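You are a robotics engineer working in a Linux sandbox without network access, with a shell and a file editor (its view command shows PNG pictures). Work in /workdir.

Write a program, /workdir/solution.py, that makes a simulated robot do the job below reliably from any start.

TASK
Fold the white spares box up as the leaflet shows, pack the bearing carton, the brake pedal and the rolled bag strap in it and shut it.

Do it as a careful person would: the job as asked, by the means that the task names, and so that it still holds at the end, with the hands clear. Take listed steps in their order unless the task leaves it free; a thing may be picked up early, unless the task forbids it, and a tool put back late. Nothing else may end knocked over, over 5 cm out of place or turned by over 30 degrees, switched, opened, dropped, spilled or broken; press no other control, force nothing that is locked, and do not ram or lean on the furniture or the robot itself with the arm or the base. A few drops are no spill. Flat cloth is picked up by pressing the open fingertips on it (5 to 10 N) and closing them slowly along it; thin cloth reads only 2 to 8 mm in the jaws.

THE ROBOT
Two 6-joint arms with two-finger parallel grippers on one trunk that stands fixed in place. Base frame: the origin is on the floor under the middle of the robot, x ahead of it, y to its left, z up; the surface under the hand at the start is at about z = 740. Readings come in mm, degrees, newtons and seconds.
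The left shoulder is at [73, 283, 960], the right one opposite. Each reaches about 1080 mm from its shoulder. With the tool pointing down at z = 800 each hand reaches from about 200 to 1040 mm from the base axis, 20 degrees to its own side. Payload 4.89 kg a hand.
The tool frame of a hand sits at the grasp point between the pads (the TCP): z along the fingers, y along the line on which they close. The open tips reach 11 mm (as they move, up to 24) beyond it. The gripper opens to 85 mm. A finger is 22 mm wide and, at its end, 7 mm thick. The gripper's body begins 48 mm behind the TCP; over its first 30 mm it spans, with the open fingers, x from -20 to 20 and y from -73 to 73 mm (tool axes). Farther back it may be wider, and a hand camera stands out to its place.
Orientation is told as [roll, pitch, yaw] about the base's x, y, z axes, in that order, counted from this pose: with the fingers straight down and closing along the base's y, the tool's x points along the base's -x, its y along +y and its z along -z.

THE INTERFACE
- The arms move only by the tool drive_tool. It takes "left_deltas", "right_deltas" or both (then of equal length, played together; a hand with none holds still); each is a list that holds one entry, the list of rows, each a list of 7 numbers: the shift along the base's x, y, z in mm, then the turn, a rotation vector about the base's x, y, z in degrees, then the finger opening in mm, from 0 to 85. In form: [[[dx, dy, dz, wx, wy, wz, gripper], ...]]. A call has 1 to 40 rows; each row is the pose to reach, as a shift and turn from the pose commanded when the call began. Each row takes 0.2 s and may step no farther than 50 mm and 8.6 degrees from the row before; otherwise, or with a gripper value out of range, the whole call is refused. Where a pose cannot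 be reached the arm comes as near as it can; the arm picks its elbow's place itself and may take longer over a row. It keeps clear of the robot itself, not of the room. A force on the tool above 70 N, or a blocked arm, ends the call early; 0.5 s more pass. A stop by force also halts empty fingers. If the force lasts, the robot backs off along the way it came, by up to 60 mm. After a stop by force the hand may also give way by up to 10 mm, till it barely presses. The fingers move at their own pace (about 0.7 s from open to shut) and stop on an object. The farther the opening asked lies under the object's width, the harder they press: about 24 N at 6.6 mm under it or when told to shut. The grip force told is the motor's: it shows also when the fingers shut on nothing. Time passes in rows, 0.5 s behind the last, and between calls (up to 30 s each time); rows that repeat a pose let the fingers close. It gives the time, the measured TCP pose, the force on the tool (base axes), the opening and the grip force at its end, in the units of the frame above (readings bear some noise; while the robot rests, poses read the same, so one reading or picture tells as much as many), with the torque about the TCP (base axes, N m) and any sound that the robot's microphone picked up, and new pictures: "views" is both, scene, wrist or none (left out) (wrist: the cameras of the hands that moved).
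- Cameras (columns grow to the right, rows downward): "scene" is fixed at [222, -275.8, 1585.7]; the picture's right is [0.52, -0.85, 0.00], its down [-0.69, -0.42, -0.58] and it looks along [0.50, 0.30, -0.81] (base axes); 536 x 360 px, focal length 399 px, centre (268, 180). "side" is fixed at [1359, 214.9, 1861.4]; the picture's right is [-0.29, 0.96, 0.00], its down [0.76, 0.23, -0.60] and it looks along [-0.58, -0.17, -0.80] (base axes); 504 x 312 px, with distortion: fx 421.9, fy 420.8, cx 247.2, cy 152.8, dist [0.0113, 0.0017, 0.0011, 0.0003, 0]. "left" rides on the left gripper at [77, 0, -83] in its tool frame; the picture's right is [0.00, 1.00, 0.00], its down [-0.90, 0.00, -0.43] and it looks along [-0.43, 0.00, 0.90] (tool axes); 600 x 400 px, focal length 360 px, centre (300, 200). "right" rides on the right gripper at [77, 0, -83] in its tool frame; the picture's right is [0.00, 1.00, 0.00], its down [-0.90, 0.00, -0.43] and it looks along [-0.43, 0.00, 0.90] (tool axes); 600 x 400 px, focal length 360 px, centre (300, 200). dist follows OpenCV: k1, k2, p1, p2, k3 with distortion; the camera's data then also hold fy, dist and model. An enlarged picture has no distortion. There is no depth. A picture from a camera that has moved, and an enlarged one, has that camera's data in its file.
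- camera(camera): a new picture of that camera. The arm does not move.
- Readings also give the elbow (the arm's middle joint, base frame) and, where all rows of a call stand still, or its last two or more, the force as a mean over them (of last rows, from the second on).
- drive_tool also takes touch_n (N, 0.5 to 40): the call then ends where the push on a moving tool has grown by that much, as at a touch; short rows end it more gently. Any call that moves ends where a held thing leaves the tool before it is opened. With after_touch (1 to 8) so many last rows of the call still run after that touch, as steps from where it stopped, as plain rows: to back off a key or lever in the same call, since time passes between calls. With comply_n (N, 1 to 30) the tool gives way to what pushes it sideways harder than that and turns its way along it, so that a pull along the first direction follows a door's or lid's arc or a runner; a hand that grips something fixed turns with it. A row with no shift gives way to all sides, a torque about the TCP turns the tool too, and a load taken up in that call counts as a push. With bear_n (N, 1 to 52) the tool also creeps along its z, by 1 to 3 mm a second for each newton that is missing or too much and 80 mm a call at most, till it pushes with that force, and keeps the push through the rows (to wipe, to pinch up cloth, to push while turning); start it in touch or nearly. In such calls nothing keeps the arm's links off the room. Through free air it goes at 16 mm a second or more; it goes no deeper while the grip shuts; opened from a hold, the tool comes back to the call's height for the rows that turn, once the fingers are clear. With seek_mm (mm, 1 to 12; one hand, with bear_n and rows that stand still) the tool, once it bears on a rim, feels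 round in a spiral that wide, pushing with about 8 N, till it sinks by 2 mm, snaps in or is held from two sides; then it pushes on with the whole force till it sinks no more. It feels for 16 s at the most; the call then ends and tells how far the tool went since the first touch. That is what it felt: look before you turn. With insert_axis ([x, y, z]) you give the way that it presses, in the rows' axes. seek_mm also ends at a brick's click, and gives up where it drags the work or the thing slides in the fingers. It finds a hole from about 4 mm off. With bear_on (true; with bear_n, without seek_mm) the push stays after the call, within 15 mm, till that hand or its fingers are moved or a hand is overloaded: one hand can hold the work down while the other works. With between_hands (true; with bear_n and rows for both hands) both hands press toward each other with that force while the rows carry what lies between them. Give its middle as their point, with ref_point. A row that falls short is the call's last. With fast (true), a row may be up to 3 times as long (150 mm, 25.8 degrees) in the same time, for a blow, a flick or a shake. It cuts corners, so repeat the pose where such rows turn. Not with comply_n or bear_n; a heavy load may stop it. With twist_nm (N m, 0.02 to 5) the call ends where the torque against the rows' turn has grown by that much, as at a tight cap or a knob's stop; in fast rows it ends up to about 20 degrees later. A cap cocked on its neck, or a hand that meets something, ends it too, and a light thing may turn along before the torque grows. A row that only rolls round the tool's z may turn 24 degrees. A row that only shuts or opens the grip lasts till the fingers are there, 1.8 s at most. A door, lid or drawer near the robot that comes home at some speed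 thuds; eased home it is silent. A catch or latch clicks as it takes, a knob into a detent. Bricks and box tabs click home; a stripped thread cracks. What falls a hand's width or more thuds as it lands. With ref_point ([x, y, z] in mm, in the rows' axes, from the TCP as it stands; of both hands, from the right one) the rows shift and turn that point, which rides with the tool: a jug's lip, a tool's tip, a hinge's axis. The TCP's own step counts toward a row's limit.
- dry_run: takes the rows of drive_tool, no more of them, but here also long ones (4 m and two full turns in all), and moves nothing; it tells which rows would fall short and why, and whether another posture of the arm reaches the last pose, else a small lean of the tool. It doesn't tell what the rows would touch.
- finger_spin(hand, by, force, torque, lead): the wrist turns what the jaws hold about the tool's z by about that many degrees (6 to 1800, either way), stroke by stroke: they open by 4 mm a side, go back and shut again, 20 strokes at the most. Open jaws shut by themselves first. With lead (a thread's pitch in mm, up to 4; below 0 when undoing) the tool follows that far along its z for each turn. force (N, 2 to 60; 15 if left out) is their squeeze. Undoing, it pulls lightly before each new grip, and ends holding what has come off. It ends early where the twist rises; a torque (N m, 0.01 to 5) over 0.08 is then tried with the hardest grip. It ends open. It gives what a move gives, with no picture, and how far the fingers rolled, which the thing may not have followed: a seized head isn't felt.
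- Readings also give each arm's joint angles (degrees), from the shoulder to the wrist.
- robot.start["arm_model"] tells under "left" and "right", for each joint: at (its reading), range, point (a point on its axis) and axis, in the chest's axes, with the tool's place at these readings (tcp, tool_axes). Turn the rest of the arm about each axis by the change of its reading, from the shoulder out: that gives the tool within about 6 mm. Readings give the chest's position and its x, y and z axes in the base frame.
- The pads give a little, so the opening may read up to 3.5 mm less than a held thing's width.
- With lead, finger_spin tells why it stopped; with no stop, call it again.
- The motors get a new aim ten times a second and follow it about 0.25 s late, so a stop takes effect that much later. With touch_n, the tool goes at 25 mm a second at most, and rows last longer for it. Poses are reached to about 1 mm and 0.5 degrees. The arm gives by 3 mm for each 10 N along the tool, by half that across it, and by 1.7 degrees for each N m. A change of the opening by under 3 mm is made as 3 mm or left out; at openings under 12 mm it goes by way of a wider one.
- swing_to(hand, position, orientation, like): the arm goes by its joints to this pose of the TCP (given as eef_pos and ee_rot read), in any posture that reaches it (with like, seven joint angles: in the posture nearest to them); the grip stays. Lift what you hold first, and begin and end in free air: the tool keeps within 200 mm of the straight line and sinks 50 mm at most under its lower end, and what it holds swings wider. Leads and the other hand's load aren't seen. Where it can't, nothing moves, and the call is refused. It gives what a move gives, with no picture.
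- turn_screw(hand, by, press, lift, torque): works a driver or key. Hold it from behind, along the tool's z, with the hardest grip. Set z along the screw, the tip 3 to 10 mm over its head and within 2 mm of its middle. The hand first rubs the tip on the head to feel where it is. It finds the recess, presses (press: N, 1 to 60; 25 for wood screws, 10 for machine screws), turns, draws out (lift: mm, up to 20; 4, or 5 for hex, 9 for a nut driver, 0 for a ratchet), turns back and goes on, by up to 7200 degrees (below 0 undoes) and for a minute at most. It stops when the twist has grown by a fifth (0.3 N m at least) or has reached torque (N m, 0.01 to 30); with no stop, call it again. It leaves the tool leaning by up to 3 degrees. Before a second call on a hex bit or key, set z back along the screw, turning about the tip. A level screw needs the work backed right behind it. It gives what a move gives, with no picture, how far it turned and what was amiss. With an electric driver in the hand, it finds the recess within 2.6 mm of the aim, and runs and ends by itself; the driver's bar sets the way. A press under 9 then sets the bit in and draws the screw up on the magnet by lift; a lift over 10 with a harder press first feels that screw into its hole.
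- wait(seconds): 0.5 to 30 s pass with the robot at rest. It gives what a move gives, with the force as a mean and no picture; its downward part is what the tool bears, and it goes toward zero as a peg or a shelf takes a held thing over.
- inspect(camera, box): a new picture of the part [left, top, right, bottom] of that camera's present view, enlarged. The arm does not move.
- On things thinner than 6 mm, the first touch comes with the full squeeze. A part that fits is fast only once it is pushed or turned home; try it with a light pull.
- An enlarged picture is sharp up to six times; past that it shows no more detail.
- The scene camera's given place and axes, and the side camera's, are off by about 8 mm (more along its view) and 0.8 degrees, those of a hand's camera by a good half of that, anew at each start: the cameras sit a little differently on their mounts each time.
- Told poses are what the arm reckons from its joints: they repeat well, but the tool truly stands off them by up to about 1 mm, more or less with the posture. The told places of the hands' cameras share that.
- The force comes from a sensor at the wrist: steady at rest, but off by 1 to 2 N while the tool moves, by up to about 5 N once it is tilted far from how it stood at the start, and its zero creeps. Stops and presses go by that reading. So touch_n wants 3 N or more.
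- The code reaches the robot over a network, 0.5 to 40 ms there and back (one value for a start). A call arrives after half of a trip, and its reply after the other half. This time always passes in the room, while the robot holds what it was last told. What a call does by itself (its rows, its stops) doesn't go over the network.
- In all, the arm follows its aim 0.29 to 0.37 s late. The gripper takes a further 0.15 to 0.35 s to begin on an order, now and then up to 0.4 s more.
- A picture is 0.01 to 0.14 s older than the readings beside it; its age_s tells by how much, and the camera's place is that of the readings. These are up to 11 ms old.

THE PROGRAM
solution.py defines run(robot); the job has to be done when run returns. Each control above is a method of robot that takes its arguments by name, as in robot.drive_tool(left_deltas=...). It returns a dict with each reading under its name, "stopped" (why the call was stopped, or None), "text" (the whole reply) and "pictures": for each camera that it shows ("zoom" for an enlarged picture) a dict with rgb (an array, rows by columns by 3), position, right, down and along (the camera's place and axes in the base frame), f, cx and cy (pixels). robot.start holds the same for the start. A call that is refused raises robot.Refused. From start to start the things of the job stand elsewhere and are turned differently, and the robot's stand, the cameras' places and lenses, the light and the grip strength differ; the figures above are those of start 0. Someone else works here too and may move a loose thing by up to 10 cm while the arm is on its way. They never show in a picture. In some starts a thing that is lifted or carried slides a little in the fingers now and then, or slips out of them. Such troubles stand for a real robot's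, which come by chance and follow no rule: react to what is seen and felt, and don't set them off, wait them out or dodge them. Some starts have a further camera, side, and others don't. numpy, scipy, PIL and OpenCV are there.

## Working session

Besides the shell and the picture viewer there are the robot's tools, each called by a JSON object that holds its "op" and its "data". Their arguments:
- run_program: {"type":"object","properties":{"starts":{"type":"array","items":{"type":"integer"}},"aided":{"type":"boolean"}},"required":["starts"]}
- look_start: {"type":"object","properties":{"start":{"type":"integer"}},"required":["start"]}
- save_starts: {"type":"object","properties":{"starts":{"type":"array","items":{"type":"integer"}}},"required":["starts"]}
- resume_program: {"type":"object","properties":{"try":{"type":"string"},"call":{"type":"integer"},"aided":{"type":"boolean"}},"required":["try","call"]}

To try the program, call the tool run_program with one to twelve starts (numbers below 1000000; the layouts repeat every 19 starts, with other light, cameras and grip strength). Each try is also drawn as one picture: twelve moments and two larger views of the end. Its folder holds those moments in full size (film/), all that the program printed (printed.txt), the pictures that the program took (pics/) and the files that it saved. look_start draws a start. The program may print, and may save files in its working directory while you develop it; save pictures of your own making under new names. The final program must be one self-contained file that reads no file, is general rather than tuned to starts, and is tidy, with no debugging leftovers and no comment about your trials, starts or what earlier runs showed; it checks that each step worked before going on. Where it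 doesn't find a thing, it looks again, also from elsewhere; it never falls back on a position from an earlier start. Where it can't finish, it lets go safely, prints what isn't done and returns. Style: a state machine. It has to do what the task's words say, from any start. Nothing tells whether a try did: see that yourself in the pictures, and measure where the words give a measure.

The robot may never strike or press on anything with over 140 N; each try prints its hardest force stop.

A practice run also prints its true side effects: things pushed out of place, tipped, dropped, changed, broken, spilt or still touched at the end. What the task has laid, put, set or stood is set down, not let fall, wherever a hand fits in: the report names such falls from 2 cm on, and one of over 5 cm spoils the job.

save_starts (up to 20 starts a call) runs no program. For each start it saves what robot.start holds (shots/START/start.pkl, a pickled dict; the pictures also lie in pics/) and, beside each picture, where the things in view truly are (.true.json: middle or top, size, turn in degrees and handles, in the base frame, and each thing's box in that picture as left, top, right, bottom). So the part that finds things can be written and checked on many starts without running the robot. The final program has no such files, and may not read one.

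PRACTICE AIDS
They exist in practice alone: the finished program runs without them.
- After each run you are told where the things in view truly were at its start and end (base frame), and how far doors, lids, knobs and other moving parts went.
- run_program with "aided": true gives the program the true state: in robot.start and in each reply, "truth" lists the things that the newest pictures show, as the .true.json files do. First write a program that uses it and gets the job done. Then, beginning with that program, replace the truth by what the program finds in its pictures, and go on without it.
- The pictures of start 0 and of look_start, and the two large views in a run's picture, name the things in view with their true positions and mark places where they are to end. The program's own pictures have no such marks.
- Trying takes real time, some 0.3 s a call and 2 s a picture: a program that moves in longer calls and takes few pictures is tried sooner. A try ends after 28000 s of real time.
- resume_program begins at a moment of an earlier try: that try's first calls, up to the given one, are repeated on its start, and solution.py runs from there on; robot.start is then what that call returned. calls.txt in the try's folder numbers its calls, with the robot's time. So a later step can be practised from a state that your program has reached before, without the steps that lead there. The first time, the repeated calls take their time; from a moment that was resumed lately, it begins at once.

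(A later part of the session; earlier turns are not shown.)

{"op": "resume_program", "data": {"try": "031_start1", "call": 255, "aided": true}}

```text
start 1: the program ran to its end; ended at 1012 s after 198 calls; force stops 0; side effects: none; picture: runs/032_start1/film.png
truly, at the start (base frame, mm): white spares box middle [728.0, 69.0, 741.0], turned -124.0 degrees; bearing carton middle [509.0, -62.0, 749.0], turned -163.0 degrees; white spares box inside top [730.0, 68.0, 743.0], turned -124.0 degrees; brake pedal middle [621.0, -195.0, 748.0], turned 21.0 degrees; rolled bag strap middle [897.0, 262.0, 749.0], turned 11.0 degrees; white spares box left front ear middle [715.0, 215.0, 741.0], turned to -0.0 degrees (shut 90.0, open 0.0); white spares box right back ear middle [739.0, -75.0, 741.0], turned to 0.0 degrees (shut 90.0, open 0.0); white spares box right side middle [665.0, -26.0, 741.0], turned to 0.0 degrees (shut 90.0, open 0.0); white spares box right front ear middle [589.0, 25.0, 741.0], turned to -0.0 degrees (shut 90.0, open 0.0); white spares box inner wall middle [611.0, 147.0, 741.0], turned to 0.0 degrees (shut 90.0, open 0.0); white spares box right lid wing middle [817.0, -115.0, 741.0], turned to 0.0 degrees (shut 90.0, open 0.0); white spares box wall top middle [633.0, 133.0, 741.0], turned to -0.0 degrees (shut 90.0, open 0.0); white spares box left side middle [792.0, 164.0, 741.0], turned to 0.0 degrees (shut 90.0, open 0.0); white spares box front wall middle [654.0, 119.0, 741.0], turned to -0.0 degrees (shut 90.0, open 0.0); white spares box back wall middle [803.0, 20.0, 741.0], turned to -0.0 degrees (shut 90.0, open 0.0); white spares box lid middle [873.0, -27.0, 741.0], turned to -0.0 degrees (shut 90.0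, open 0.0)
truly, at the end (base frame, mm): white spares box middle [570.0, -11.0, 741.0], turned -55.0 degrees; bearing carton middle [605.0, -52.0, 752.0], turned -145.0 degrees; white spares box inside top [571.0, -10.0, 743.0], turned -55.0 degrees; brake pedal middle [576.0, -9.0, 751.0], turned 35.0 degrees; rolled bag strap middle [547.0, 32.0, 752.0], turned 16.0 degrees; white spares box left lid wing middle [525.0, 61.0, 771.0], turned to 97.9 degrees (shut 90.0, open 0.0); white spares box left side middle [517.0, 64.0, 764.0], turned to 89.7 degrees (shut 90.0, open 0.0); white spares box wall top middle [518.0, -48.0, 787.0], turned to 88.1 degrees (shut 90.0, open 0.0); white spares box left back ear middle [584.0, 79.0, 764.0], turned to 89.4 degrees (shut 90.0, open 0.0); white spares box front wall middle [515.0, -49.0, 764.0], turned to 89.3 degrees (shut 90.0, open 0.0); white spares box lid flap middle [524.0, -43.0, 770.0], turned to 87.5 degrees (shut 90.0, open 0.0); white spares box inner wall middle [521.0, -45.0, 765.0], turned to 91.0 degrees (shut 90.0, open 0.0); white spares box right side middle [622.0, -87.0, 764.0], turned to 89.1 degrees (shut 90.0, open 0.0); white spares box right lid wing middle [622.0, -79.0, 771.0], turned to 97.3 degrees (shut 90.0, open 0.0); white spares box left front ear middle [482.0, 4.0, 764.0], turned to 89.6 degrees (shut 90.0, open 0.0); white spares box lid middle [576.0, -7.0, 787.0], turned to 91.9 degrees (shut 90.0, open 0.0)
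truly, parts that move: white spares box left front ear turns from 90 (shut) to 0 (open) degrees: -0 at the start, -0 to 90.1 on the way, 89.6 at the end; white spares box right back ear turns from 90 (shut) to 0 (open) degrees: 0 at the start, 0 to 90.1 on the way, 89.3 at the end; white spares box right side turns from 90 (shut) to 0 (open) degrees: 0 at the start, 0 to 90.4 on the way, 89.1 at the end; white spares box right front ear turns from 90 (shut) to 0 (open) degrees: -0 at the start, -0 to 89.6 on the way, 89.6 at the end; white spares box inner wall turns from 90 (shut) to 0 (open) degrees: 0 at the start, 0 to 91.2 on the way, 91 at the end; white spares box right lid wing turns from 90 (shut) to 0 (open) degrees: 0 at the start, 0 to 163.9 on the way, 97.3 at the end; white spares box wall top turns from 90 (shut) to 0 (open) degrees: -0 at the start, -0 to 93.9 on the way, 88.1 at the end; white spares box left side turns from 90 (shut) to 0 (open) degrees: 0 at the start, 0 to 90.4 on the way, 89.7 at the end
w91 lfe90 ls90 rbe86 wt88
[275 620] ===== back_wall -> wings_and_flap cpu1
[278 626] loc#3 l s1.00 [-1.4  0.  -0.4]  | true d[ 0.8 19.9] yaw-0.1 bw46 iw91 lbe86 ls90 rbe86 rs89 wt88
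[283 637] lift_edge l left wing True level -0.8
[290 674] loc#4 l s0.98 [-0.3 -0.5  0.2] lw99 | true d[ 0.6 20.4] yaw-0.3 bw46 iw91 lbe86 ls90 lw99 rbe86 rs89 wt88
[293 679] loc#5 l s1.00 [ 0.7 -0.3 -0. ]  | true d[-0.1 20. ] yaw-0.2 bw46 iw91 lbe86 ls90 lw99 rbe86 rs89 wt88
[299 690] lift_edge l flap True level -1.4
[305 701] loc#6 l s0.97 [2.7 0.3 0.1] fl54 | true d[-0.5 17.1] yaw-0.4 bw46 fl50 iw91 lbe86 ls90 lw99 rbe86 rs89 wt88
[310 716] loc#7 l s0.98 [-2.9  0.1 -0.2]  | true d[ 0.7 18.6] yaw-0.2 bw46 fl50 fw89 iw91 lbe86 ls90 lw99 rbe86 wt88
[314 724] hold l F[ 3.3  1.1 34.4] at[0.2 0.4 0.6]
[317 728] loc#8 r s1.00 [ 2.3 -1.2  0.1] rw-2 | true d[-1.1 18.2] yaw-0.3 bw46 fl50 iw91 lbe86 ls90 lw99 rbe86 rs89 wt88
[323 740] lift_edge r right wing True level -1.4
[330 778] loc#9 r s0.77 [-0.7  0.9  0.3] rw96 | true d[-0.4 17.4] yaw-0.6 bw46 fl50 iw91 lbe86 ls90 lw99 rbe86 rs89 rw98 wt88
[332 784] ===== wings_and_flap -> stand_up cpu3
[335 788] loc#10 l s0.95 [-1.6  0.8 -0.2] bw45 | true d[ 1.1 18.3] yaw-0.4 bw46 fw89 iw91 lbe86 lfe90 ls90 lw99 rbe86 rs89 wt88
[343 807] loc#11 r s0.87 [ 0.8 -1.   0.2] bw45 | true d[-0.7 -2. ] yaw-0.5 fl50 fw89 iw91 lbe86 lfe90 ls90 lw99 rs89 rw98 wt88
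[344 809] ===== stand_up -> pack cpu1
[357 834] take l brake pedal [ 676. -196.  743.  214.    0.    0.] -> [578.  -7. 746. 215.] now [578.3  -7.7  34. ] 
[370 863] take r bearing carton [ 762. -194.  743.  216.    0.    0.] -> [606. -48. 746. 305.] now [609.  -48.6 -56. ] 
[383 890] take l rolled bag strap [ 724. -112.  743.  125.    0.    0.] -> [549.  35. 746. 125.] now [549.   35.1   4.5] 
[387 897] loc#18 r s0.85 [ 0.4 -0.4  0.2] bw45 | true d[-1.3 -2.1] yaw-0.8 fl50 fw89 iw91 lbe86 lfe90 ls90 lw99 rs89 rw98 wt88
[390 899] ===== pack -> shut cpu2
[393 904] loc#20 r s0.95 [-1.3  1.2 -0.4] bw41 li2 | true d[ 0.4 -1.7] yaw-0.4 fw89 iw91 lbe86 lfe90 ls90 lw99 rbe85 rs89 rw98 wt88
[396 909] loc#21 r s0.74 [ 1.3 -1.   0.2]  | true d[-1.1 -2.2] yaw-0.5 bw43 fw89 iw91 lbe86 lfe90 ls90 lw99 rbe85 rs89 wt88
[400 915] hold r F[-0.7 -3.1 15.8] at[ 0.   0.7 -1. ]
[447 992] ===== shut -> check_shut cpu1
[451 1006] loc#22 r s0.96 [0.8 0.4 0.2] li85 | true d[-0.8 -5.9] yaw+0.2 bw87 fl88 fw89 iw91 lfe90 ls90 lw98 li92 rs89 rw97 wt88
[453 1012] ===== check_shut -> done cpu0
The box is folded, packed and shut.
```

```bash
cd /workdir && ls && wc -l src/*
```

```text
dev
pics
runs
shots
solution.py
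src
start0
tmp
  187 src/p1_basics.py
  117 src/p2_box.py
  160 src/p3_vision.py
  163 src/p4_table.py
  101 src/p5_arms.py
  246 src/p6_paths.py
  266 src/p7_worker.py
  384 src/p8_job.py
 1624 total
```

```bash
cd /workdir && cat src/p1* src/p2*
```

```text
"""Folds the white spares box as its leaflet shows, packs the three spares in it and shuts it.

Lengths are in mm, angles in degrees and forces in N. Everything is found with the two hand cameras.
"""
import itertools
import re

import cv2
import numpy as np
from scipy import ndimage
from scipy.spatial.transform import Rotation

TABLE_Z = 740.0
HANDS = ("left", "right")
OTHER = {"left": "right", "right": "left"}
X, Y, Z = np.eye(3)


class Trouble(Exception):
    """A step did not go as it should."""


# ---------------------------------------------------------------- geometry

def vec(*values):
    return np.array(values, float)


def sin(angle):
    return np.sin(np.radians(angle))


def cos(angle):
    return np.cos(np.radians(angle))


def heading(angle):
    return vec(cos(angle), sin(angle), 0)


def bearing(v):
    return np.degrees(np.arctan2(v[1], v[0]))


def wrap(angle, period=360):
    return (angle + period / 2) % period - period / 2


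def length(v):
    return np.linalg.norm(v, axis=-1)


def unit(v):
    return v / np.maximum(length(v), 1e-9)[..., None]


def turn(rotation_vector):
    return cv2.Rodrigues(np.radians(rotation_vector))[0]


def put(place, points):
    """Base-frame positions of points given in the frame of a place (x, y, yaw) on the table."""
    return points @ turn(Z * place[2]).T + (place[0], place[1], TABLE_Z)


def seen_from(place, points):
    """The reverse of put."""
    return (points - vec(place[0], place[1], TABLE_Z)) @ turn(Z * place[2])


# ---------------------------------------------------------------- hand poses
# A pose is [x, y, z of the shut fingertips, bearing of the hand camera, lean x, lean y, opening].

TIP = 23.8
DOWN = np.diag([-1.0, 1.0, -1.0])
FINGERTIP = np.array([(side * x, y, rise) for side in (1, -1) for x, y, rise in
                      ((8, 0, 0), (8, 6, 0), (11, 6, 3), (7, 11, 6.5), (7, 12.5, 11))])


def pose(point, camera, toward=0, lean=0, opening=0):
    return vec(*point, camera, lean * cos(toward), lean * sin(toward), opening)


def tool_axes(q):
    return turn(vec(-q[5], q[4], 0)) @ turn(Z * (q[3] - 180)) @ DOWN


def tcp(q):
    return q[:3] - TIP * tool_axes(q)[:, 2]


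def placed(place, q):
    """The base-frame pose for one given in the frame of a place."""
    return vec(*put(place, q[:3]), q[3] + place[2], *(turn(Z * place[2])[:2, :2] @ q[4:6]), q[6])


def unplaced(place, q):
    return vec(*seen_from(place, q[:3]), q[3] - place[2], *(q[4:6] @ turn(Z * place[2])[:2, :2]), q[6])


def shifted(q, shift=(0, 0, 0), opening=None):
    return vec(*(q[:3] + shift), *q[3:6], q[6] if opening is None else opening)


def at_height(q, z):
    return shifted(q, Z * (z - q[2]))


def drawn_back(q, distance):
    return shifted(q, -tool_axes(q)[:, 2] * distance)


def tip_rise(opening):
    """How far the fingertips draw back as they open."""
    return 56.7 - np.sqrt(57 ** 2 - (opening / 2 - 6.3) ** 2)


def foremost(q, direction):
    """Offset of the point of the fingertips that lies farthest along a direction."""
    points = np.vstack([FINGERTIP * (1, side, -1) + (0, side * q[6] / 2, -tip_rise(q[6]))
                        for side in (1, -1)]) @ tool_axes(q).T
    weights = np.exp((points @ direction - max(points @ direction)) / 0.2)
    return weights @ points / weights.sum()


def touching(q, direction):
    """Shifts a pose so that the fingertips, coming along a direction, just touch its point."""
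    return shifted(q, -foremost(q, direction))


def standing(q, z):
    """Shifts a pose so that the lowest point of the fingertips is at height z."""
    return at_height(q, z - foremost(q, -Z)[2])


def by_pad(q, direction):
    """Shifts an open pose so that the tip of the pad that faces along a direction is at its point."""
    axes = tool_axes(q)
    return shifted(q, axes[:, 1] * np.sign(axes[:, 1] @ direction) * q[6] / 2 + axes[:, 2] * tip_rise(q[6]))


def viewing(target, height, camera, tilt=25.6):
    """The pose in which the hand camera looks at a point from that height above it."""
    q = pose((0, 0, 0), camera, camera + 180, 25.6 - tilt, 85)
    along = tool_axes(q) @ vec(-0.43, 0, 0.9)
    return shifted(q, target + along * height / along[2] - tool_axes(q) @ vec(77, 0, -83 - TIP))


def arm_joints(hand, q):
    """The corners of the arm from the flange to the shoulder for a base-frame pose, and the reach that is left."""
    side = 1 if hand == "left" else -1
    shoulder, up = vec(60, 420 * side, 960), -tool_axes(q)[:, 2]
    flange = q[:3] + 266 * up
    span = flange - shoulder
    out = heading(bearing(span) + side * (90 + np.degrees(np.arcsin(min(1, 134 / length(span[:2]))))))
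    wrist = flange - 100 * unit(np.cross(out * side, up))
    span = wrist + 134 * out - shoulder
    along = min(425, (span @ span + 425 ** 2 - 392 ** 2) / (2 * length(span)))
    elbow = shoulder + along * unit(span) + np.sqrt(425 ** 2 - along ** 2) * np.cross(unit(span), out * side)
    corners = flange, wrist, wrist + 127 * out, elbow - 7 * out, elbow - 137 * out, shoulder - 137 * out
    return corners, 817 - length(span)


def reach_left(hand, q):
    return arm_joints(hand, q)[1]


def arm_balls(hand, q):
    """The hand (the first 17 rows) and its arm as rows of x, y, z, radius."""
    flange, wrist, forearm_end, elbow, upper_end, shoulder = arm_joints(hand, q)[0]
    half = q[6] / 2
    finger = ((half + 2, 8, 11), (half + 2, 28, 12), (half + 12, 52, 17), (max(half, 20) + 16, 72, 19), (44, 90, 19))
    gripper = np.array([(0, side * y, -rise, radius) for side in (1, -1) for y, rise, radius in finger]
                       + [(0, 0, -95, 30), (0, 0, -140, 40), (78, 0, -122, 30), (48, 0, -128, 20), (-42, 0, -124, 18)])
    links = ((flange - 0.4 * (flange - q[:3]), flange + 0.08 * (flange - q[:3]), 5, 42),
             (flange, wrist + 0.2 * (wrist - flange), 5, 42),
             (wrist, forearm_end + 0.15 * (forearm_end - wrist), 5, 42),
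             (forearm_end, elbow, 10, 42),
             (elbow, upper_end + 0.15 * (upper_end - elbow), 4, 88),
             (upper_end, shoulder, 7, 78))
    return np.vstack([np.c_[q[:3] + gripper[:, :3] @ tool_axes(q).T, gripper[:, 3]]]
                     + [np.c_[np.linspace(a, b, count), np.full(count, radius)] for a, b, count, radius in links])


def gap(balls, others):
    return (length(balls[:, None, :3] - others[:, :3]) - balls[:, 3:] - others[:, 3]).min()


# ---------------------------------------------------------------- the box
# Box frame: the origin is under the middle of the base, y points to the lid and x to the right side.

CARD = 3.0
SIDE_X, SIDE_HEIGHT = 91.4, 45.3
EAR_Y = 63.3
WALL_Y, WALL_HEIGHT, WALL_TOP = 66.6, 45.1, 6.6
LID_DEPTH, FLAP_DEPTH = 122.9, 37.0
WING_X, WING_DEPTH = 86.8, 37.2
LID_Y = WALL_Y + WALL_HEIGHT
FLAP_Y = LID_Y + LID_DEPTH
BLANK_MIDDLE = 50 * Y
SIDE_NAME = {1: "right", -1: "left"}


class Panel:
    """A convex piece of the flat blank; its outline begins and ends on the crease to its parent."""

    def __init__(self, parent, outline):
        self.parent = parent
        self.corners = np.c_[np.array(outline, float), np.full(len(outline), CARD / 2)]
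        middle = self.corners.mean(0)
        self.edges = np.roll(self.corners, -1, 0) - self.corners
        outward = unit(np.cross(self.edges, Z))
        self.outward = outward * np.sign(((self.corners - middle) * outward).sum(1))[:, None]
        self.axis = np.cross(Z, self.outward[-1])
        self.normals = np.vstack([self.outward, Z, -Z])
        self.offsets = np.r_[(self.outward * self.corners).sum(1), CARD, 0]
        shares = [(np.arange(n) + 0.5) / n for n in np.maximum(1, (length(self.edges) / 6).astype(int))]
        edge = np.concatenate([np.full(len(share), i) for i, share in enumerate(shares)])
        rim = self.corners[edge] + np.concatenate(shares)[:, None] * self.edges[edge]
        self.rim = np.vstack([rim + Z * CARD / 2, rim - Z * CARD / 2])
        self.rim_way = np.tile(unit(self.edges)[edge], (2, 1))
        self.face = np.vstack([middle + share * (rim[::2] - middle) for share in (1, 0.7, 0.35)])

    def covers(self, points):
        return (points @ self.normals.T < self.offsets).all(-1)


def make_panels():
    def both_halves(*half):
        return list(half) + [(-x, y) for x, y in half[::-1]]

    top_y = -LID_Y - WALL_TOP
    panels = {
        "base": Panel(None, both_halves((SIDE_X, -WALL_Y), (SIDE_X, WALL_Y))),
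        "front wall": Panel("base", both_halves((92.5, -WALL_Y), (92.5, -LID_Y))),
        "wall top": Panel("front wall", both_halves((89, -LID_Y), (89, top_y))),
        "inner wall": Panel("wall top", both_halves((89, top_y), (86, -161.5))),
        "back wall": Panel("base", both_halves((SIDE_X, WALL_Y), (SIDE_X, LID_Y))),
        "lid": Panel("back wall", both_halves((87.8, LID_Y), (87.8, FLAP_Y))),
        "flap": Panel("lid", both_halves((82, FLAP_Y), (71, FLAP_Y + FLAP_DEPTH))),
    }
    one_side = {
        "side": ("base", [(SIDE_X, -EAR_Y), (136.7, -EAR_Y), (136.7, EAR_Y), (SIDE_X, EAR_Y)]),
        "front ear": ("{} side", [(134.6, -EAR_Y), (134.6, -102), (124.6, -122.2), (94.8, -122.2), (94.8, -EAR_Y)]),
        "back ear": ("{} side", [(134.6, EAR_Y), (134.6, 96), (124.4, 116), (94.4, 116), (94.4, EAR_Y)]),
        "wing": ("lid", [(WING_X, 117), (102.4, 123.7), (114.4, 139.3), (124, 159), (124, 214), (WING_X, 228)]),
    }
    for (sign, side), (name, (parent, outline)) in itertools.product(SIDE_NAME.items(), one_side.items()):
        panels[f"{side} {name}"] = Panel(parent.format(side), [(sign * x, y) for x, y in outline])
    for panel in panels.values():
        beyond = panel.corners + panel.edges / 2 + panel.outward / 2
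        creased = np.any([other.covers(beyond) for other in panels.values()], 0)
        panel.white = np.r_[creased, True, True]
    return panels


PANELS = make_panels()


class Box:
    """Where the box is, how far each crease is folded and which panel lies on the table."""

    def __init__(self, place, folds=(), lying="base"):
        self.place = vec(*place)
        self.folds = {**dict.fromkeys(PANELS, 0.0), **dict(folds)}
        self.lying = lying

    def but(self, folds=(), place=None):
        return Box(self.place if place is None else place, {**self.folds, **dict(folds)}, self.lying)

    def frames(self):
        """For each panel, the rotation and shift that carry it from the flat blank to the base frame."""
        frames = {"base": (np.eye(3), np.zeros(3))}
        for name, panel in list(PANELS.items())[1:]:
            rotation, shift = frames[panel.parent]
            folded = rotation @ turn(panel.axis * self.folds[name])
            frames[name] = folded, shift + (rotation - folded) @ panel.corners[0]
        rotation, shift = frames[self.lying]
        down = turn(Z * self.place[2]) @ rotation.T
        return {name: (down @ r, down @ (s - shift) + put(self.place, np.zeros(3))) for name, (r, s) in frames.items()}

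    def points(self, part="rim"):
        """The points of the panels' rims, corners or faces in the base frame."""
        return np.vstack([getattr(PANELS[name], part) @ r.T + s for name, (r, s) in self.frames().items()])

    def rim_ways(self):
        return np.vstack([PANELS[name].rim_way @ r.T for name, (r, _) in self.frames().items()])

    def shows_white(self, eye, rays):
        """For each ray from the eye: does it first meet a white face, not a cut edge or the table?"""
        depth, white = np.full(len(rays), np.inf), np.zeros(len(rays), bool)
        for name, (rotation, shift) in self.frames().items():
            panel = PANELS[name]
            slope = panel.normals @ rotation.T @ rays.T + 1e-12
            reach = (panel.offsets - panel.normals @ rotation.T @ (eye - shift))[:, None] / slope
            entries = np.where(slope < 0, reach, 0)
            entry = entries.max(0)
            hit = (entry < np.where(slope > 0, reach, np.inf).min(0)) & (entry < depth)
            depth[hit], white[hit] = entry[hit], panel.white[entries[:, hit].argmax(0)]
        return white


RIM_OWNER = np.concatenate([[name] * len(panel.rim) for name, panel in PANELS.items()])
```

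```bash
cd /workdir && cat src/p3* src/p4* src/p5*
```

```text
# ---------------------------------------------------------------- pictures

class View:
    """A picture of a hand camera. The mount is that camera's shift and turn from its told place."""

    def __init__(self, picture, hand, mount, balls):
        self.hand, self.mount, self.focal = hand, mount, picture["f"]
        self.centre = vec(picture["cx"], picture["cy"]) - 0.5
        self.told_eye = vec(*picture["position"])
        self.told_axes = np.array([picture["right"], picture["down"], picture["along"]]).T
        rgb = picture["rgb"]
        if "dist" in picture:
            lens = np.array([[self.focal, 0, self.centre[0]], [0, picture["fy"], self.centre[1]], [0, 0, 1]])
            plain = np.array([[self.focal, 0, self.centre[0]], [0, self.focal, self.centre[1]], [0, 0, 1]])
            rgb = cv2.undistort(rgb, lens, vec(*picture["dist"]), None, plain)
        self.rgb = cv2.GaussianBlur(rgb.astype(np.float32), (0, 0), 0.7)
        self.logs = np.log(self.rgb + 6)
        self.whiteness = self.logs[..., 2] - 0.4 * self.logs[..., 0]
        rows, columns = rgb.shape[:2]
        rays = self.rays(np.dstack(np.meshgrid(np.arange(2, columns, 4), np.arange(2, rows, 4))))
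        offsets = balls[:, :3] - self.eye
        ahead = np.sqrt(np.maximum(0, length(offsets) ** 2 - (balls[:, 3] + 4) ** 2))
        in_front = (offsets @ self.axes[:, 2] > 20) & (ahead > 0)
        hidden = (rays @ offsets[in_front].T > ahead[in_front]).any(-1)
        self.open = cv2.resize((~hidden).astype(np.float32), (columns, rows))

    @property
    def eye(self):
        return self.told_eye + self.told_axes @ self.mount[:3]

    @property
    def axes(self):
        return self.told_axes @ turn(self.mount[3:])

    def project(self, points):
        local = (points - self.eye) @ self.axes
        return self.centre + self.focal * local[..., :2] / np.maximum(local[..., 2:], 1)

    def rays(self, pixels):
        plane = (pixels - self.centre) / self.focal
        return unit(np.concatenate([plane, np.ones_like(plane[..., :1])], -1)) @ self.axes.T

    def sees(self, pixels):
        return sample(self.open, pixels) > 0.99


def sample(image, pixels):
    """The image at pixels (any shape by 2), 0 outside it."""
    count = pixels.size // 2
    grid = np.zeros((count // 1024 + 1, 1024, 2), np.float32)
    grid.reshape(-1, 2)[:count] = pixels.reshape(-1, 2)
    values = cv2.remap(image, grid, None, cv2.INTER_LINEAR)
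    return values.reshape((-1,) + image.shape[2:])[:count].reshape(pixels.shape[:-1] + image.shape[2:])


def across(ways):
    return np.stack([ways[..., 1], -ways[..., 0]], -1)


def white_edges(view, box, width=1.2):
    """The rim points at which white should end in the view: numbers, pixels and ways out of the white."""
    points = box.points()
    pixels = view.project(points)
    normals = across(unit(view.project(points + box.rim_ways()) - pixels))
    beside = np.vstack([pixels - width * normals, pixels + width * normals])
    before, behind = box.shows_white(view.eye, view.rays(beside)).reshape(2, -1)
    numbers = np.flatnonzero(before != behind)
    return numbers, pixels[numbers], (normals * np.where(before, 1, -1)[:, None])[numbers]


def find_edges(view, pixels, normals, reach):
    """Near each pixel, how far along its normal the whiteness drops, and how clearly (0 to 1)."""
    steps = np.arange(-reach - 1.5, reach + 1.6, 0.5)
    lines = pixels[:, None] + steps[:, None] * normals[:, None]
    profile = np.mean([sample(view.whiteness, lines + k * across(normals)[:, None]) for k in (-2, -1, 0, 1, 2)], 0)
    drop, steps = profile[:, :-4] - profile[:, 4:], steps[2:-2]
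    best = 1 + (drop / (1 + 0.5 * (steps / reach) ** 2))[:, 1:-1].argmax(1)
    low, top, high = (drop[np.arange(len(drop)), best + k] for k in (-1, 0, 1))
    offset = steps[best] + 0.25 * np.clip((high - low) / np.maximum(2 * top - low - high, 1e-6), -2, 2)
    return offset, np.clip((top - 0.04) / 0.12, 0, 1) * view.sees(lines).all(1)


def evidence(view, box, reach=1.5):
    """For each edge point that should show: its panel, and how well the view bears it out (0 to 1)."""
    numbers, pixels, normals = white_edges(view, box)
    seen = view.sees(pixels + 4 * normals) & view.sees(pixels - 4 * normals)
    return RIM_OWNER[numbers[seen]], find_edges(view, pixels[seen], normals[seen], reach)[1]


def support(view, box):
    """The share of the box's edges that the view bears out; few edges count for less."""
    clearness = evidence(view, box)[1]
    return clearness.sum() / max(len(clearness), 50)


def best_fold(view, box, crease, angles):
    """The box with that crease at the angle which the view bears out best."""
    return max((box.but({crease: angle}) for angle in angles),
               key=lambda trial: (evidence(view, trial, 2)[1] - 0.5).sum())


def fit_box(views, box, creases=(), mounts=(), reaches=(10, 6, 4, 3, 2)):
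    """Fits the box's place, the folds of some creases and, in place, some camera mounts to the views."""
    def applied(values):
        for i, mount in enumerate(mounts):
            mount[:] = values[3 + len(creases) + 6 * i:][:6]
        return box.but(zip(creases, values[3:]), values[:3])

    def misses(values):
        points = applied(values).points()
        return np.concatenate([((view.project(points[numbers]) - found) * normals).sum(1)
                               for view, numbers, found, normals, _ in matches])

    values = np.r_[box.place, [box.folds[name] for name in creases], *mounts]
    expected = np.r_[values[:3 + len(creases)], np.zeros(6 * len(mounts))]
    spread = np.r_[10, 10, 3, [5] * len(creases), [3, 3, 3, 0.4, 0.4, 0.4] * len(mounts)]
    for reach in reaches:
        matches = []
        for view in views:
            numbers, pixels, normals = white_edges(view, applied(values))
            offset, clearness = find_edges(view, pixels, normals, reach)
            matches.append((view, numbers, pixels + offset[:, None] * normals, normals, clearness))
        for _ in range(3):
            miss = misses(values)
            slopes = np.array([misses(values + step) - miss for step in 0.01 * np.eye(len(values))]) / 0.01
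            weighted = slopes * np.concatenate([match[4] for match in matches]) / (1 + (3 * miss / reach) ** 2)
            values = values - np.linalg.solve(weighted @ slopes.T + np.diag(spread ** -2),
                                              weighted @ miss + (values - expected) / spread ** 2)
    return applied(values)


def best_shift(view, image, inner, outer, shifts, contrast):
    """The shift at which the image is most clearly higher at the inner points than at the outer, and its score."""
    pixels = [view.project((points + shifts[:, None]).astype(np.float32)) for points in (inner, outer)]
    step = np.tanh((sample(image, pixels[0]) - sample(image, pixels[1])) / contrast)
    scores = (step * (view.sees(pixels[0]) & view.sees(pixels[1]))).mean(1)
    return scores.max(), shifts[scores.argmax()]


def grid(radius, step):
    line = np.arange(-radius, radius + step / 2, step)
    shifts = np.array([(x, y, 0) for x in line for y in line])
    return shifts[length(shifts) < radius + step / 2]


def search_box(view, box, radius, yaws):
    """The box of this shape, within a radius of its place and at one of the yaws, that fits the view best."""
    results = []
    image = cv2.GaussianBlur(view.whiteness, (0, 0), 2)
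    for yaw in yaws:
        trial = box.but(place=(*box.place[:2], yaw))
        numbers, pixels, normals = white_edges(view, trial, 6)
        some = np.linspace(0, len(numbers) - 1, 90).astype(int)
        depth = length(trial.points()[numbers[some]] - view.eye)[:, None]
        inner, outer = (view.eye + depth * view.rays(pixels[some] + k * normals[some]) for k in (-6, 6))
        score, shift = best_shift(view, image, inner, outer, grid(radius, 9), 0.25)
        results.append((score, *(box.place[:2] + shift[:2]), yaw))
    return box.but(place=max(results)[1:])


# ---------------------------------------------------------------- the spares

class Spare:
    """A thing to pack, with its widths across y and x and the place that it gets in the box's frame."""

    def __init__(self, name, outline, height, widths, slot, colour, least):
        self.name, self.height, self.widths, self.slot = name, height, widths, vec(*slot)
        self.colour, self.least = vec(*colour), least
        self.solid = np.array([(x, y, z) for x, y in outline for z in (0, height)], float)


def make_spares():
    """The colour weighs the logarithms of red, green and blue; a spare shows at least the value after it."""
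    carton = [(x, y) for x in (-20, 20) for y in (-25, 25)]
    pedal = [(x, side * y) for side in (1, -1) for x, y in ((-27, 15), (-23, 19.3), (24, 14.5), (27, 11))]
    roll = [21 * heading(angle)[:2] for angle in range(0, 360, 20)]
    return [Spare("brake pedal", pedal, 16, (36, 54), (1, 4, 90), (1, -1, 0), 0.5),
            Spare("bearing carton", carton, 18, (50, 40), (51, 4, 0), (-1, 0, 1), 0.22),
            Spare("rolled bag strap", roll, 19, (42, 42), (-50, 4, 0), (-1.7, 0, 0.7), 0.55)]


PEDAL, CARTON, STRAP = SPARES = make_spares()


def card_colour(views, box):
    """The logarithms of red, green and blue of the white card in a camera's views."""
    points = put(box.place, grid(80, 8) + (0, 40, CARD))
    colours = np.vstack([sample(view.logs, view.project(points))[view.sees(view.project(points))] for view in views])
    return np.median(colours[colours.max(1) <= max(np.log(245), np.percentile(colours.max(1), 10))], 0)


def spare_image(view, spare, white):
    """A picture that is high where the spare's colour shows."""
    colours = view.logs - np.float32(white)
    image = colours @ spare.colour
    if spare is STRAP:
        size = int(80 * view.focal / (view.eye[2] - TABLE_Z))
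        image -= cv2.morphologyEx(cv2.blur(image, (5, 5)), cv2.MORPH_OPEN, np.ones((size, size)))
        image -= 4 * sum(np.maximum(0, colours @ other.colour - 0.3) for other in (CARTON, PEDAL))
    return np.float32(np.clip(image, 0, 4 * spare.least))


def fit_spare(view, image, spare, place, floor):
    """Score and place of the spare, standing at the height floor, that fits the image best near a place."""
    for radius, step, turns, width in ((12, 3, range(0, 360, 15), 4), (3, 0.6, range(-10, 11, 2), 1.5)):
        results = []
        for yaw in place[2] + np.array([0] if spare is STRAP else turns):
            solid = put((*place[:2], yaw), spare.solid + Z * floor)
            hull = cv2.convexHull(view.project(solid).astype(np.float32))[:, 0]
            hull = np.vstack([hull, hull[:1]])
            run = np.r_[0, np.cumsum(length(np.diff(hull, axis=0)))]
            rim = np.array([np.interp(np.linspace(0, run[-1], 48, False), run, column) for column in hull.T]).T
            normals = across(unit(np.roll(rim, -1, 0) - np.roll(rim, 1, 0)))
            depth = length(solid.mean(0) - view.eye)
            inner, outer = (view.eye + depth * view.rays(rim + k * view.focal / depth * normals)
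                            for k in (-width, width))
            score, shift = best_shift(view, image, inner, outer, grid(radius, step), spare.least)
            results.append((score, *(place[:2] + shift[:2]), yaw))
        score, place = max(results)[0], vec(*max(results)[1:])
    return score, place


def spare_sightings(view, spare, white, floor=0):
    """Score and place of everything in the view that looks like the spare."""
    image = spare_image(view, spare, white)
    guesses = []
    for level in (1, 1.6, 2.4):
        mask = np.uint8((image > level * spare.least) & (view.open > 0.5))
        mask = cv2.morphologyEx(cv2.morphologyEx(mask, cv2.MORPH_OPEN, np.ones((3, 3))), cv2.MORPH_CLOSE, np.ones((5, 5)))
        _, _, stats, centres = cv2.connectedComponentsWithStats(mask)
        for area, ray in zip(stats[1:, cv2.CC_STAT_AREA], view.rays(centres[1:])):
            depth = (TABLE_Z + floor + spare.height / 2 - view.eye[2]) / min(ray[2], -0.01)
            guess = (view.eye + depth * ray) * (1, 1, 0)
            right_size = 600 < area * (depth / view.focal) ** 2 * (ray @ view.axes[:, 2]) ** 3 < 4000
            if right_size and all(length(guess - other) > 6 for other in guesses):
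                guesses.append(guess)
    return [fit_spare(view, image, spare, guess, floor) for guess in guesses]


# ---------------------------------------------------------------- the table

CELL = 4
MAP_CORNER = vec(100, -640)
MAP_POINTS = np.dstack(np.meshgrid(*(np.arange(start, start + 1280, CELL) for start in MAP_CORNER), TABLE_Z))


def footprint(points, margin=0):
    """The map cells within a margin of the points' convex hull."""
    mask = np.zeros(MAP_POINTS.shape[:2], np.uint8)
    hull = cv2.convexHull(np.int32(np.rint((points[:, :2] - MAP_CORNER) / CELL)))
    cv2.fillConvexPoly(mask, hull, 1)
    return (cv2.polylines(mask, [hull], True, 1, 1 + int(2 * margin / CELL))) > 0


def depth_inside(mask):
    """For each cell, how far inside the mask it lies; negative outside."""
    return np.float32(CELL * (ndimage.distance_transform_edt(mask) - ndimage.distance_transform_edt(~mask)))


def map_value(cells, points):
    return sample(cells, np.clip((points[..., :2] - MAP_CORNER) / CELL, 0, len(cells) - 1))


def border_map(views):
    """For each cell, how sharply the views change there, and whether any of them shows it."""
    total, count = np.zeros((2, *MAP_POINTS.shape[:2]))
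    for view in views:
        logs = cv2.GaussianBlur(np.log(view.rgb + 12), (0, 0), 0.8)
        slope = np.hypot(cv2.Sobel(logs, -1, 1, 0), cv2.Sobel(logs, -1, 0, 1)).max(-1) / 8
        pixels = view.project(MAP_POINTS)
        total += view.sees(pixels) * np.minimum(sample(cv2.dilate(slope, np.ones((3, 3))), pixels), 0.15)
        count += view.sees(pixels)
    return total / np.maximum(count, 1), ndimage.binary_fill_holes(count > 0)


def straight_border(points, sharpness, inside, angle):
    """The clearest border across a bearing, between the robot and a point inside: score, bearing, distance."""
    strip = np.int32(np.clip(np.rint(points @ heading(angle) / CELL), 0, 400))
    mean = np.bincount(strip, sharpness, 401) / np.maximum(np.bincount(strip, minlength=401), 60)
    ridge = (mean - np.maximum(np.roll(mean, 4), np.roll(mean, -4)))[5:max(6, int(inside @ heading(angle) / CELL))]
    return ridge.max(), angle, CELL * (5 + ridge.argmax())


def in_front_of(things, middle):
    """The cells that can be reached in a straight line from the middle without meeting one of the things."""
    sector, distance = np.int32(bearing((MAP_POINTS - middle).T).T + 180) % 360, length(MAP_POINTS - middle)
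    nearest = np.full(360, 2000.0)
    np.minimum.at(nearest, sector[things], distance[things])
    return distance < ndimage.grey_opening(nearest, 15, mode="wrap")[sector]


class Table:
    """The table top as seen in the views: where it ends and where things stand that have to stay."""

    def __init__(self, views, box, spares):
        loose = np.any([footprint(box.points("corners"), 12)]
                       + [footprint(put(place, spare.solid), 28) for spare, place in spares.items()], 0)
        middle = put(box.place, BLANK_MIDDLE)
        sharpness, seen = border_map(views)
        plain = seen & ~loose & (MAP_POINTS[..., 0] > 200)
        corners = [[straight_border(MAP_POINTS[plain], sharpness[plain], middle, angle + square)
                    for square in (0, -90)] for angle in np.arange(0, 90, 0.5)]
        edges = [edge for edge in max(corners, key=lambda pair: pair[0][0] + pair[1][0]) if edge[0] > 0.012]
        if not edges:
            raise Trouble("the table's edge was not found")
        self.to_edge = np.float32(np.min([MAP_POINTS @ heading(angle) - distance for _, angle, distance in edges], 0))
        rest = ~loose & (self.to_edge > 20)
        labels, _ = ndimage.label(rest & (sharpness > 0.085), np.ones((3, 3)))
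        things = rest & (~seen | (labels > 0) & (np.bincount(labels.ravel())[labels] > 40))
        self.to_things = 40 + depth_inside(depth_inside(in_front_of(things, middle)) > 40)

    def edge_room(self, points):
        return map_value(self.to_edge, points)

    def free_room(self, points):
        return map_value(self.to_things, points)

    def ball_room(self, balls):
        """How far the balls keep from the standing things, which may rise steeply from their borders."""
        room = self.free_room(balls) - balls[:, 3]
        return np.maximum(room, balls[:, 2] - balls[:, 3] - TABLE_Z - np.clip(50 - 1.4 * room, 50, 330)).min()


# ---------------------------------------------------------------- the arms

REST = {"left": pose((470, 350, 1000), 180), "right": pose((450, -350, 1000), 180)}
CAMERA_RANGE = {"left": (15, 315), "right": (45, 345)}


class Slipped(Trouble):
    """What a hand carried has left it."""


def camera_bearing(hand, angle):
    """The same bearing, within the turn that this hand's wrist can make."""
    middle = np.mean(CAMERA_RANGE[hand])
    return middle + wrap(angle - middle)


def wrist_allows(hand, q):
    return CAMERA_RANGE[hand][0] <= q[3] <= CAMERA_RANGE[hand][1]


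def in_rows(paths, step, swing):
    """Cuts the hands' paths, which are of equal length, into rows of at most that step and swing."""
    corners = np.array(list(paths.values()))
    rows = []
    for start, end in zip(corners.swapaxes(0, 1), corners.swapaxes(0, 1)[1:]):
        count = max(1, *length(end[:, :3] - start[:, :3]) / step, *length(end[:, 3:6] - start[:, 3:6]) / swing)
        rows += [dict(zip(paths, row)) for row in np.linspace(start, end, int(np.ceil(count - 1e-6)) + 1)[1:]]
    return rows


class Arms:
    """Moves the hands along lists of base-frame poses, and remembers where each is told to be."""

    def __init__(self, robot):
        self.robot, self.reading = robot, robot.start
        self.aims = {hand: self.pose(hand) for hand in HANDS}

    def pose(self, hand):
        axes = Rotation.from_euler("xyz", self.reading[f"{hand}_ee_rot"], degrees=True).as_matrix() @ DOWN
        lean = unit(-axes[:2, 2]) * np.degrees(np.arctan2(length(axes[:2, 2]), -axes[2, 2]))
        camera = camera_bearing(hand, bearing(turn(vec(lean[1], -lean[0], 0)) @ axes[:, 0]))
        return vec(*(self.reading[f"{hand}_eef_pos"] + TIP * axes[:, 2]), camera, *lean, np.clip(self.opening(hand), 0, 85))

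    def opening(self, hand):
        return self.reading[f"{hand}_opening"]

    def force(self, hand):
        return vec(*self.reading[f"{hand}_ft_force"])

    def balls(self):
        return np.vstack([arm_balls(hand, self.pose(hand)) for hand in HANDS])

    def wait(self, seconds):
        self.reading = self.robot.wait(seconds=seconds)

    def picture(self, hand):
        self.wait(0.5)
        return self.robot.camera(camera=hand)["pictures"][hand]

    def check(self, rows):
        standing_at = {hand: self.pose(hand) for hand in HANDS}
        for row in rows:
            if min(reach_left(hand, q) for hand, q in row.items()) < 3:
                raise Trouble("a pose is out of reach")
            if gap(*(arm_balls(hand, q) for hand, q in {**standing_at, **row}.items())) < 0:
                raise Trouble("the arms would meet")

    def go(self, paths, step=30, swing=7, settle=0, touch=None, carrying=False):
        """Drives the hands along their paths. With touch, it ends at that force and says whether it did."""
        rows = in_rows({hand: [self.aims[hand], *path] for hand, path in paths.items()}, step, swing)
        rows += rows[-1:] * settle
        self.check(rows)
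        while rows:
            call, rows, told = rows[:40], rows[40:], dict(self.aims)
            deltas = {f"{hand}_deltas": [[self.delta(told[hand], row[hand]) for row in call]] for hand in call[0]}
            self.reading = self.robot.drive_tool(**deltas, **({"touch_n": touch} if touch else {}))
            stopped = self.reading["stopped"]
            if "out of reach" in self.reading["text"]:
                raise Trouble("an arm fell short of its pose")
            if not stopped:
                self.aims.update(call[-1])
                continue
            number = re.search(r"row (\d+)", stopped)
            left_over = call[min(int(number[1]) if number else len(call), len(call)) - 1:]
            self.aims = {hand: shifted(self.pose(hand), opening=q[6]) for hand, q in {**told, **left_over[0]}.items()}
            if "left the tool" not in stopped:
                if touch:
                    return True
                raise Trouble(stopped)
            if carrying:
                raise Slipped("it slipped from the fingers")
            rest = {hand: [self.aims[hand]] + [row.get(hand, told[hand]) for row in left_over + rows] for hand in HANDS}
            rows = in_rows(rest, 45, 8.3)
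        return False

    @staticmethod
    def delta(start, end):
        rotation = Rotation.from_matrix(tool_axes(end) @ tool_axes(start).T).as_rotvec(degrees=True)
        return [float(value) for value in (*(tcp(end) - tcp(start)), *rotation, end[6])]
```

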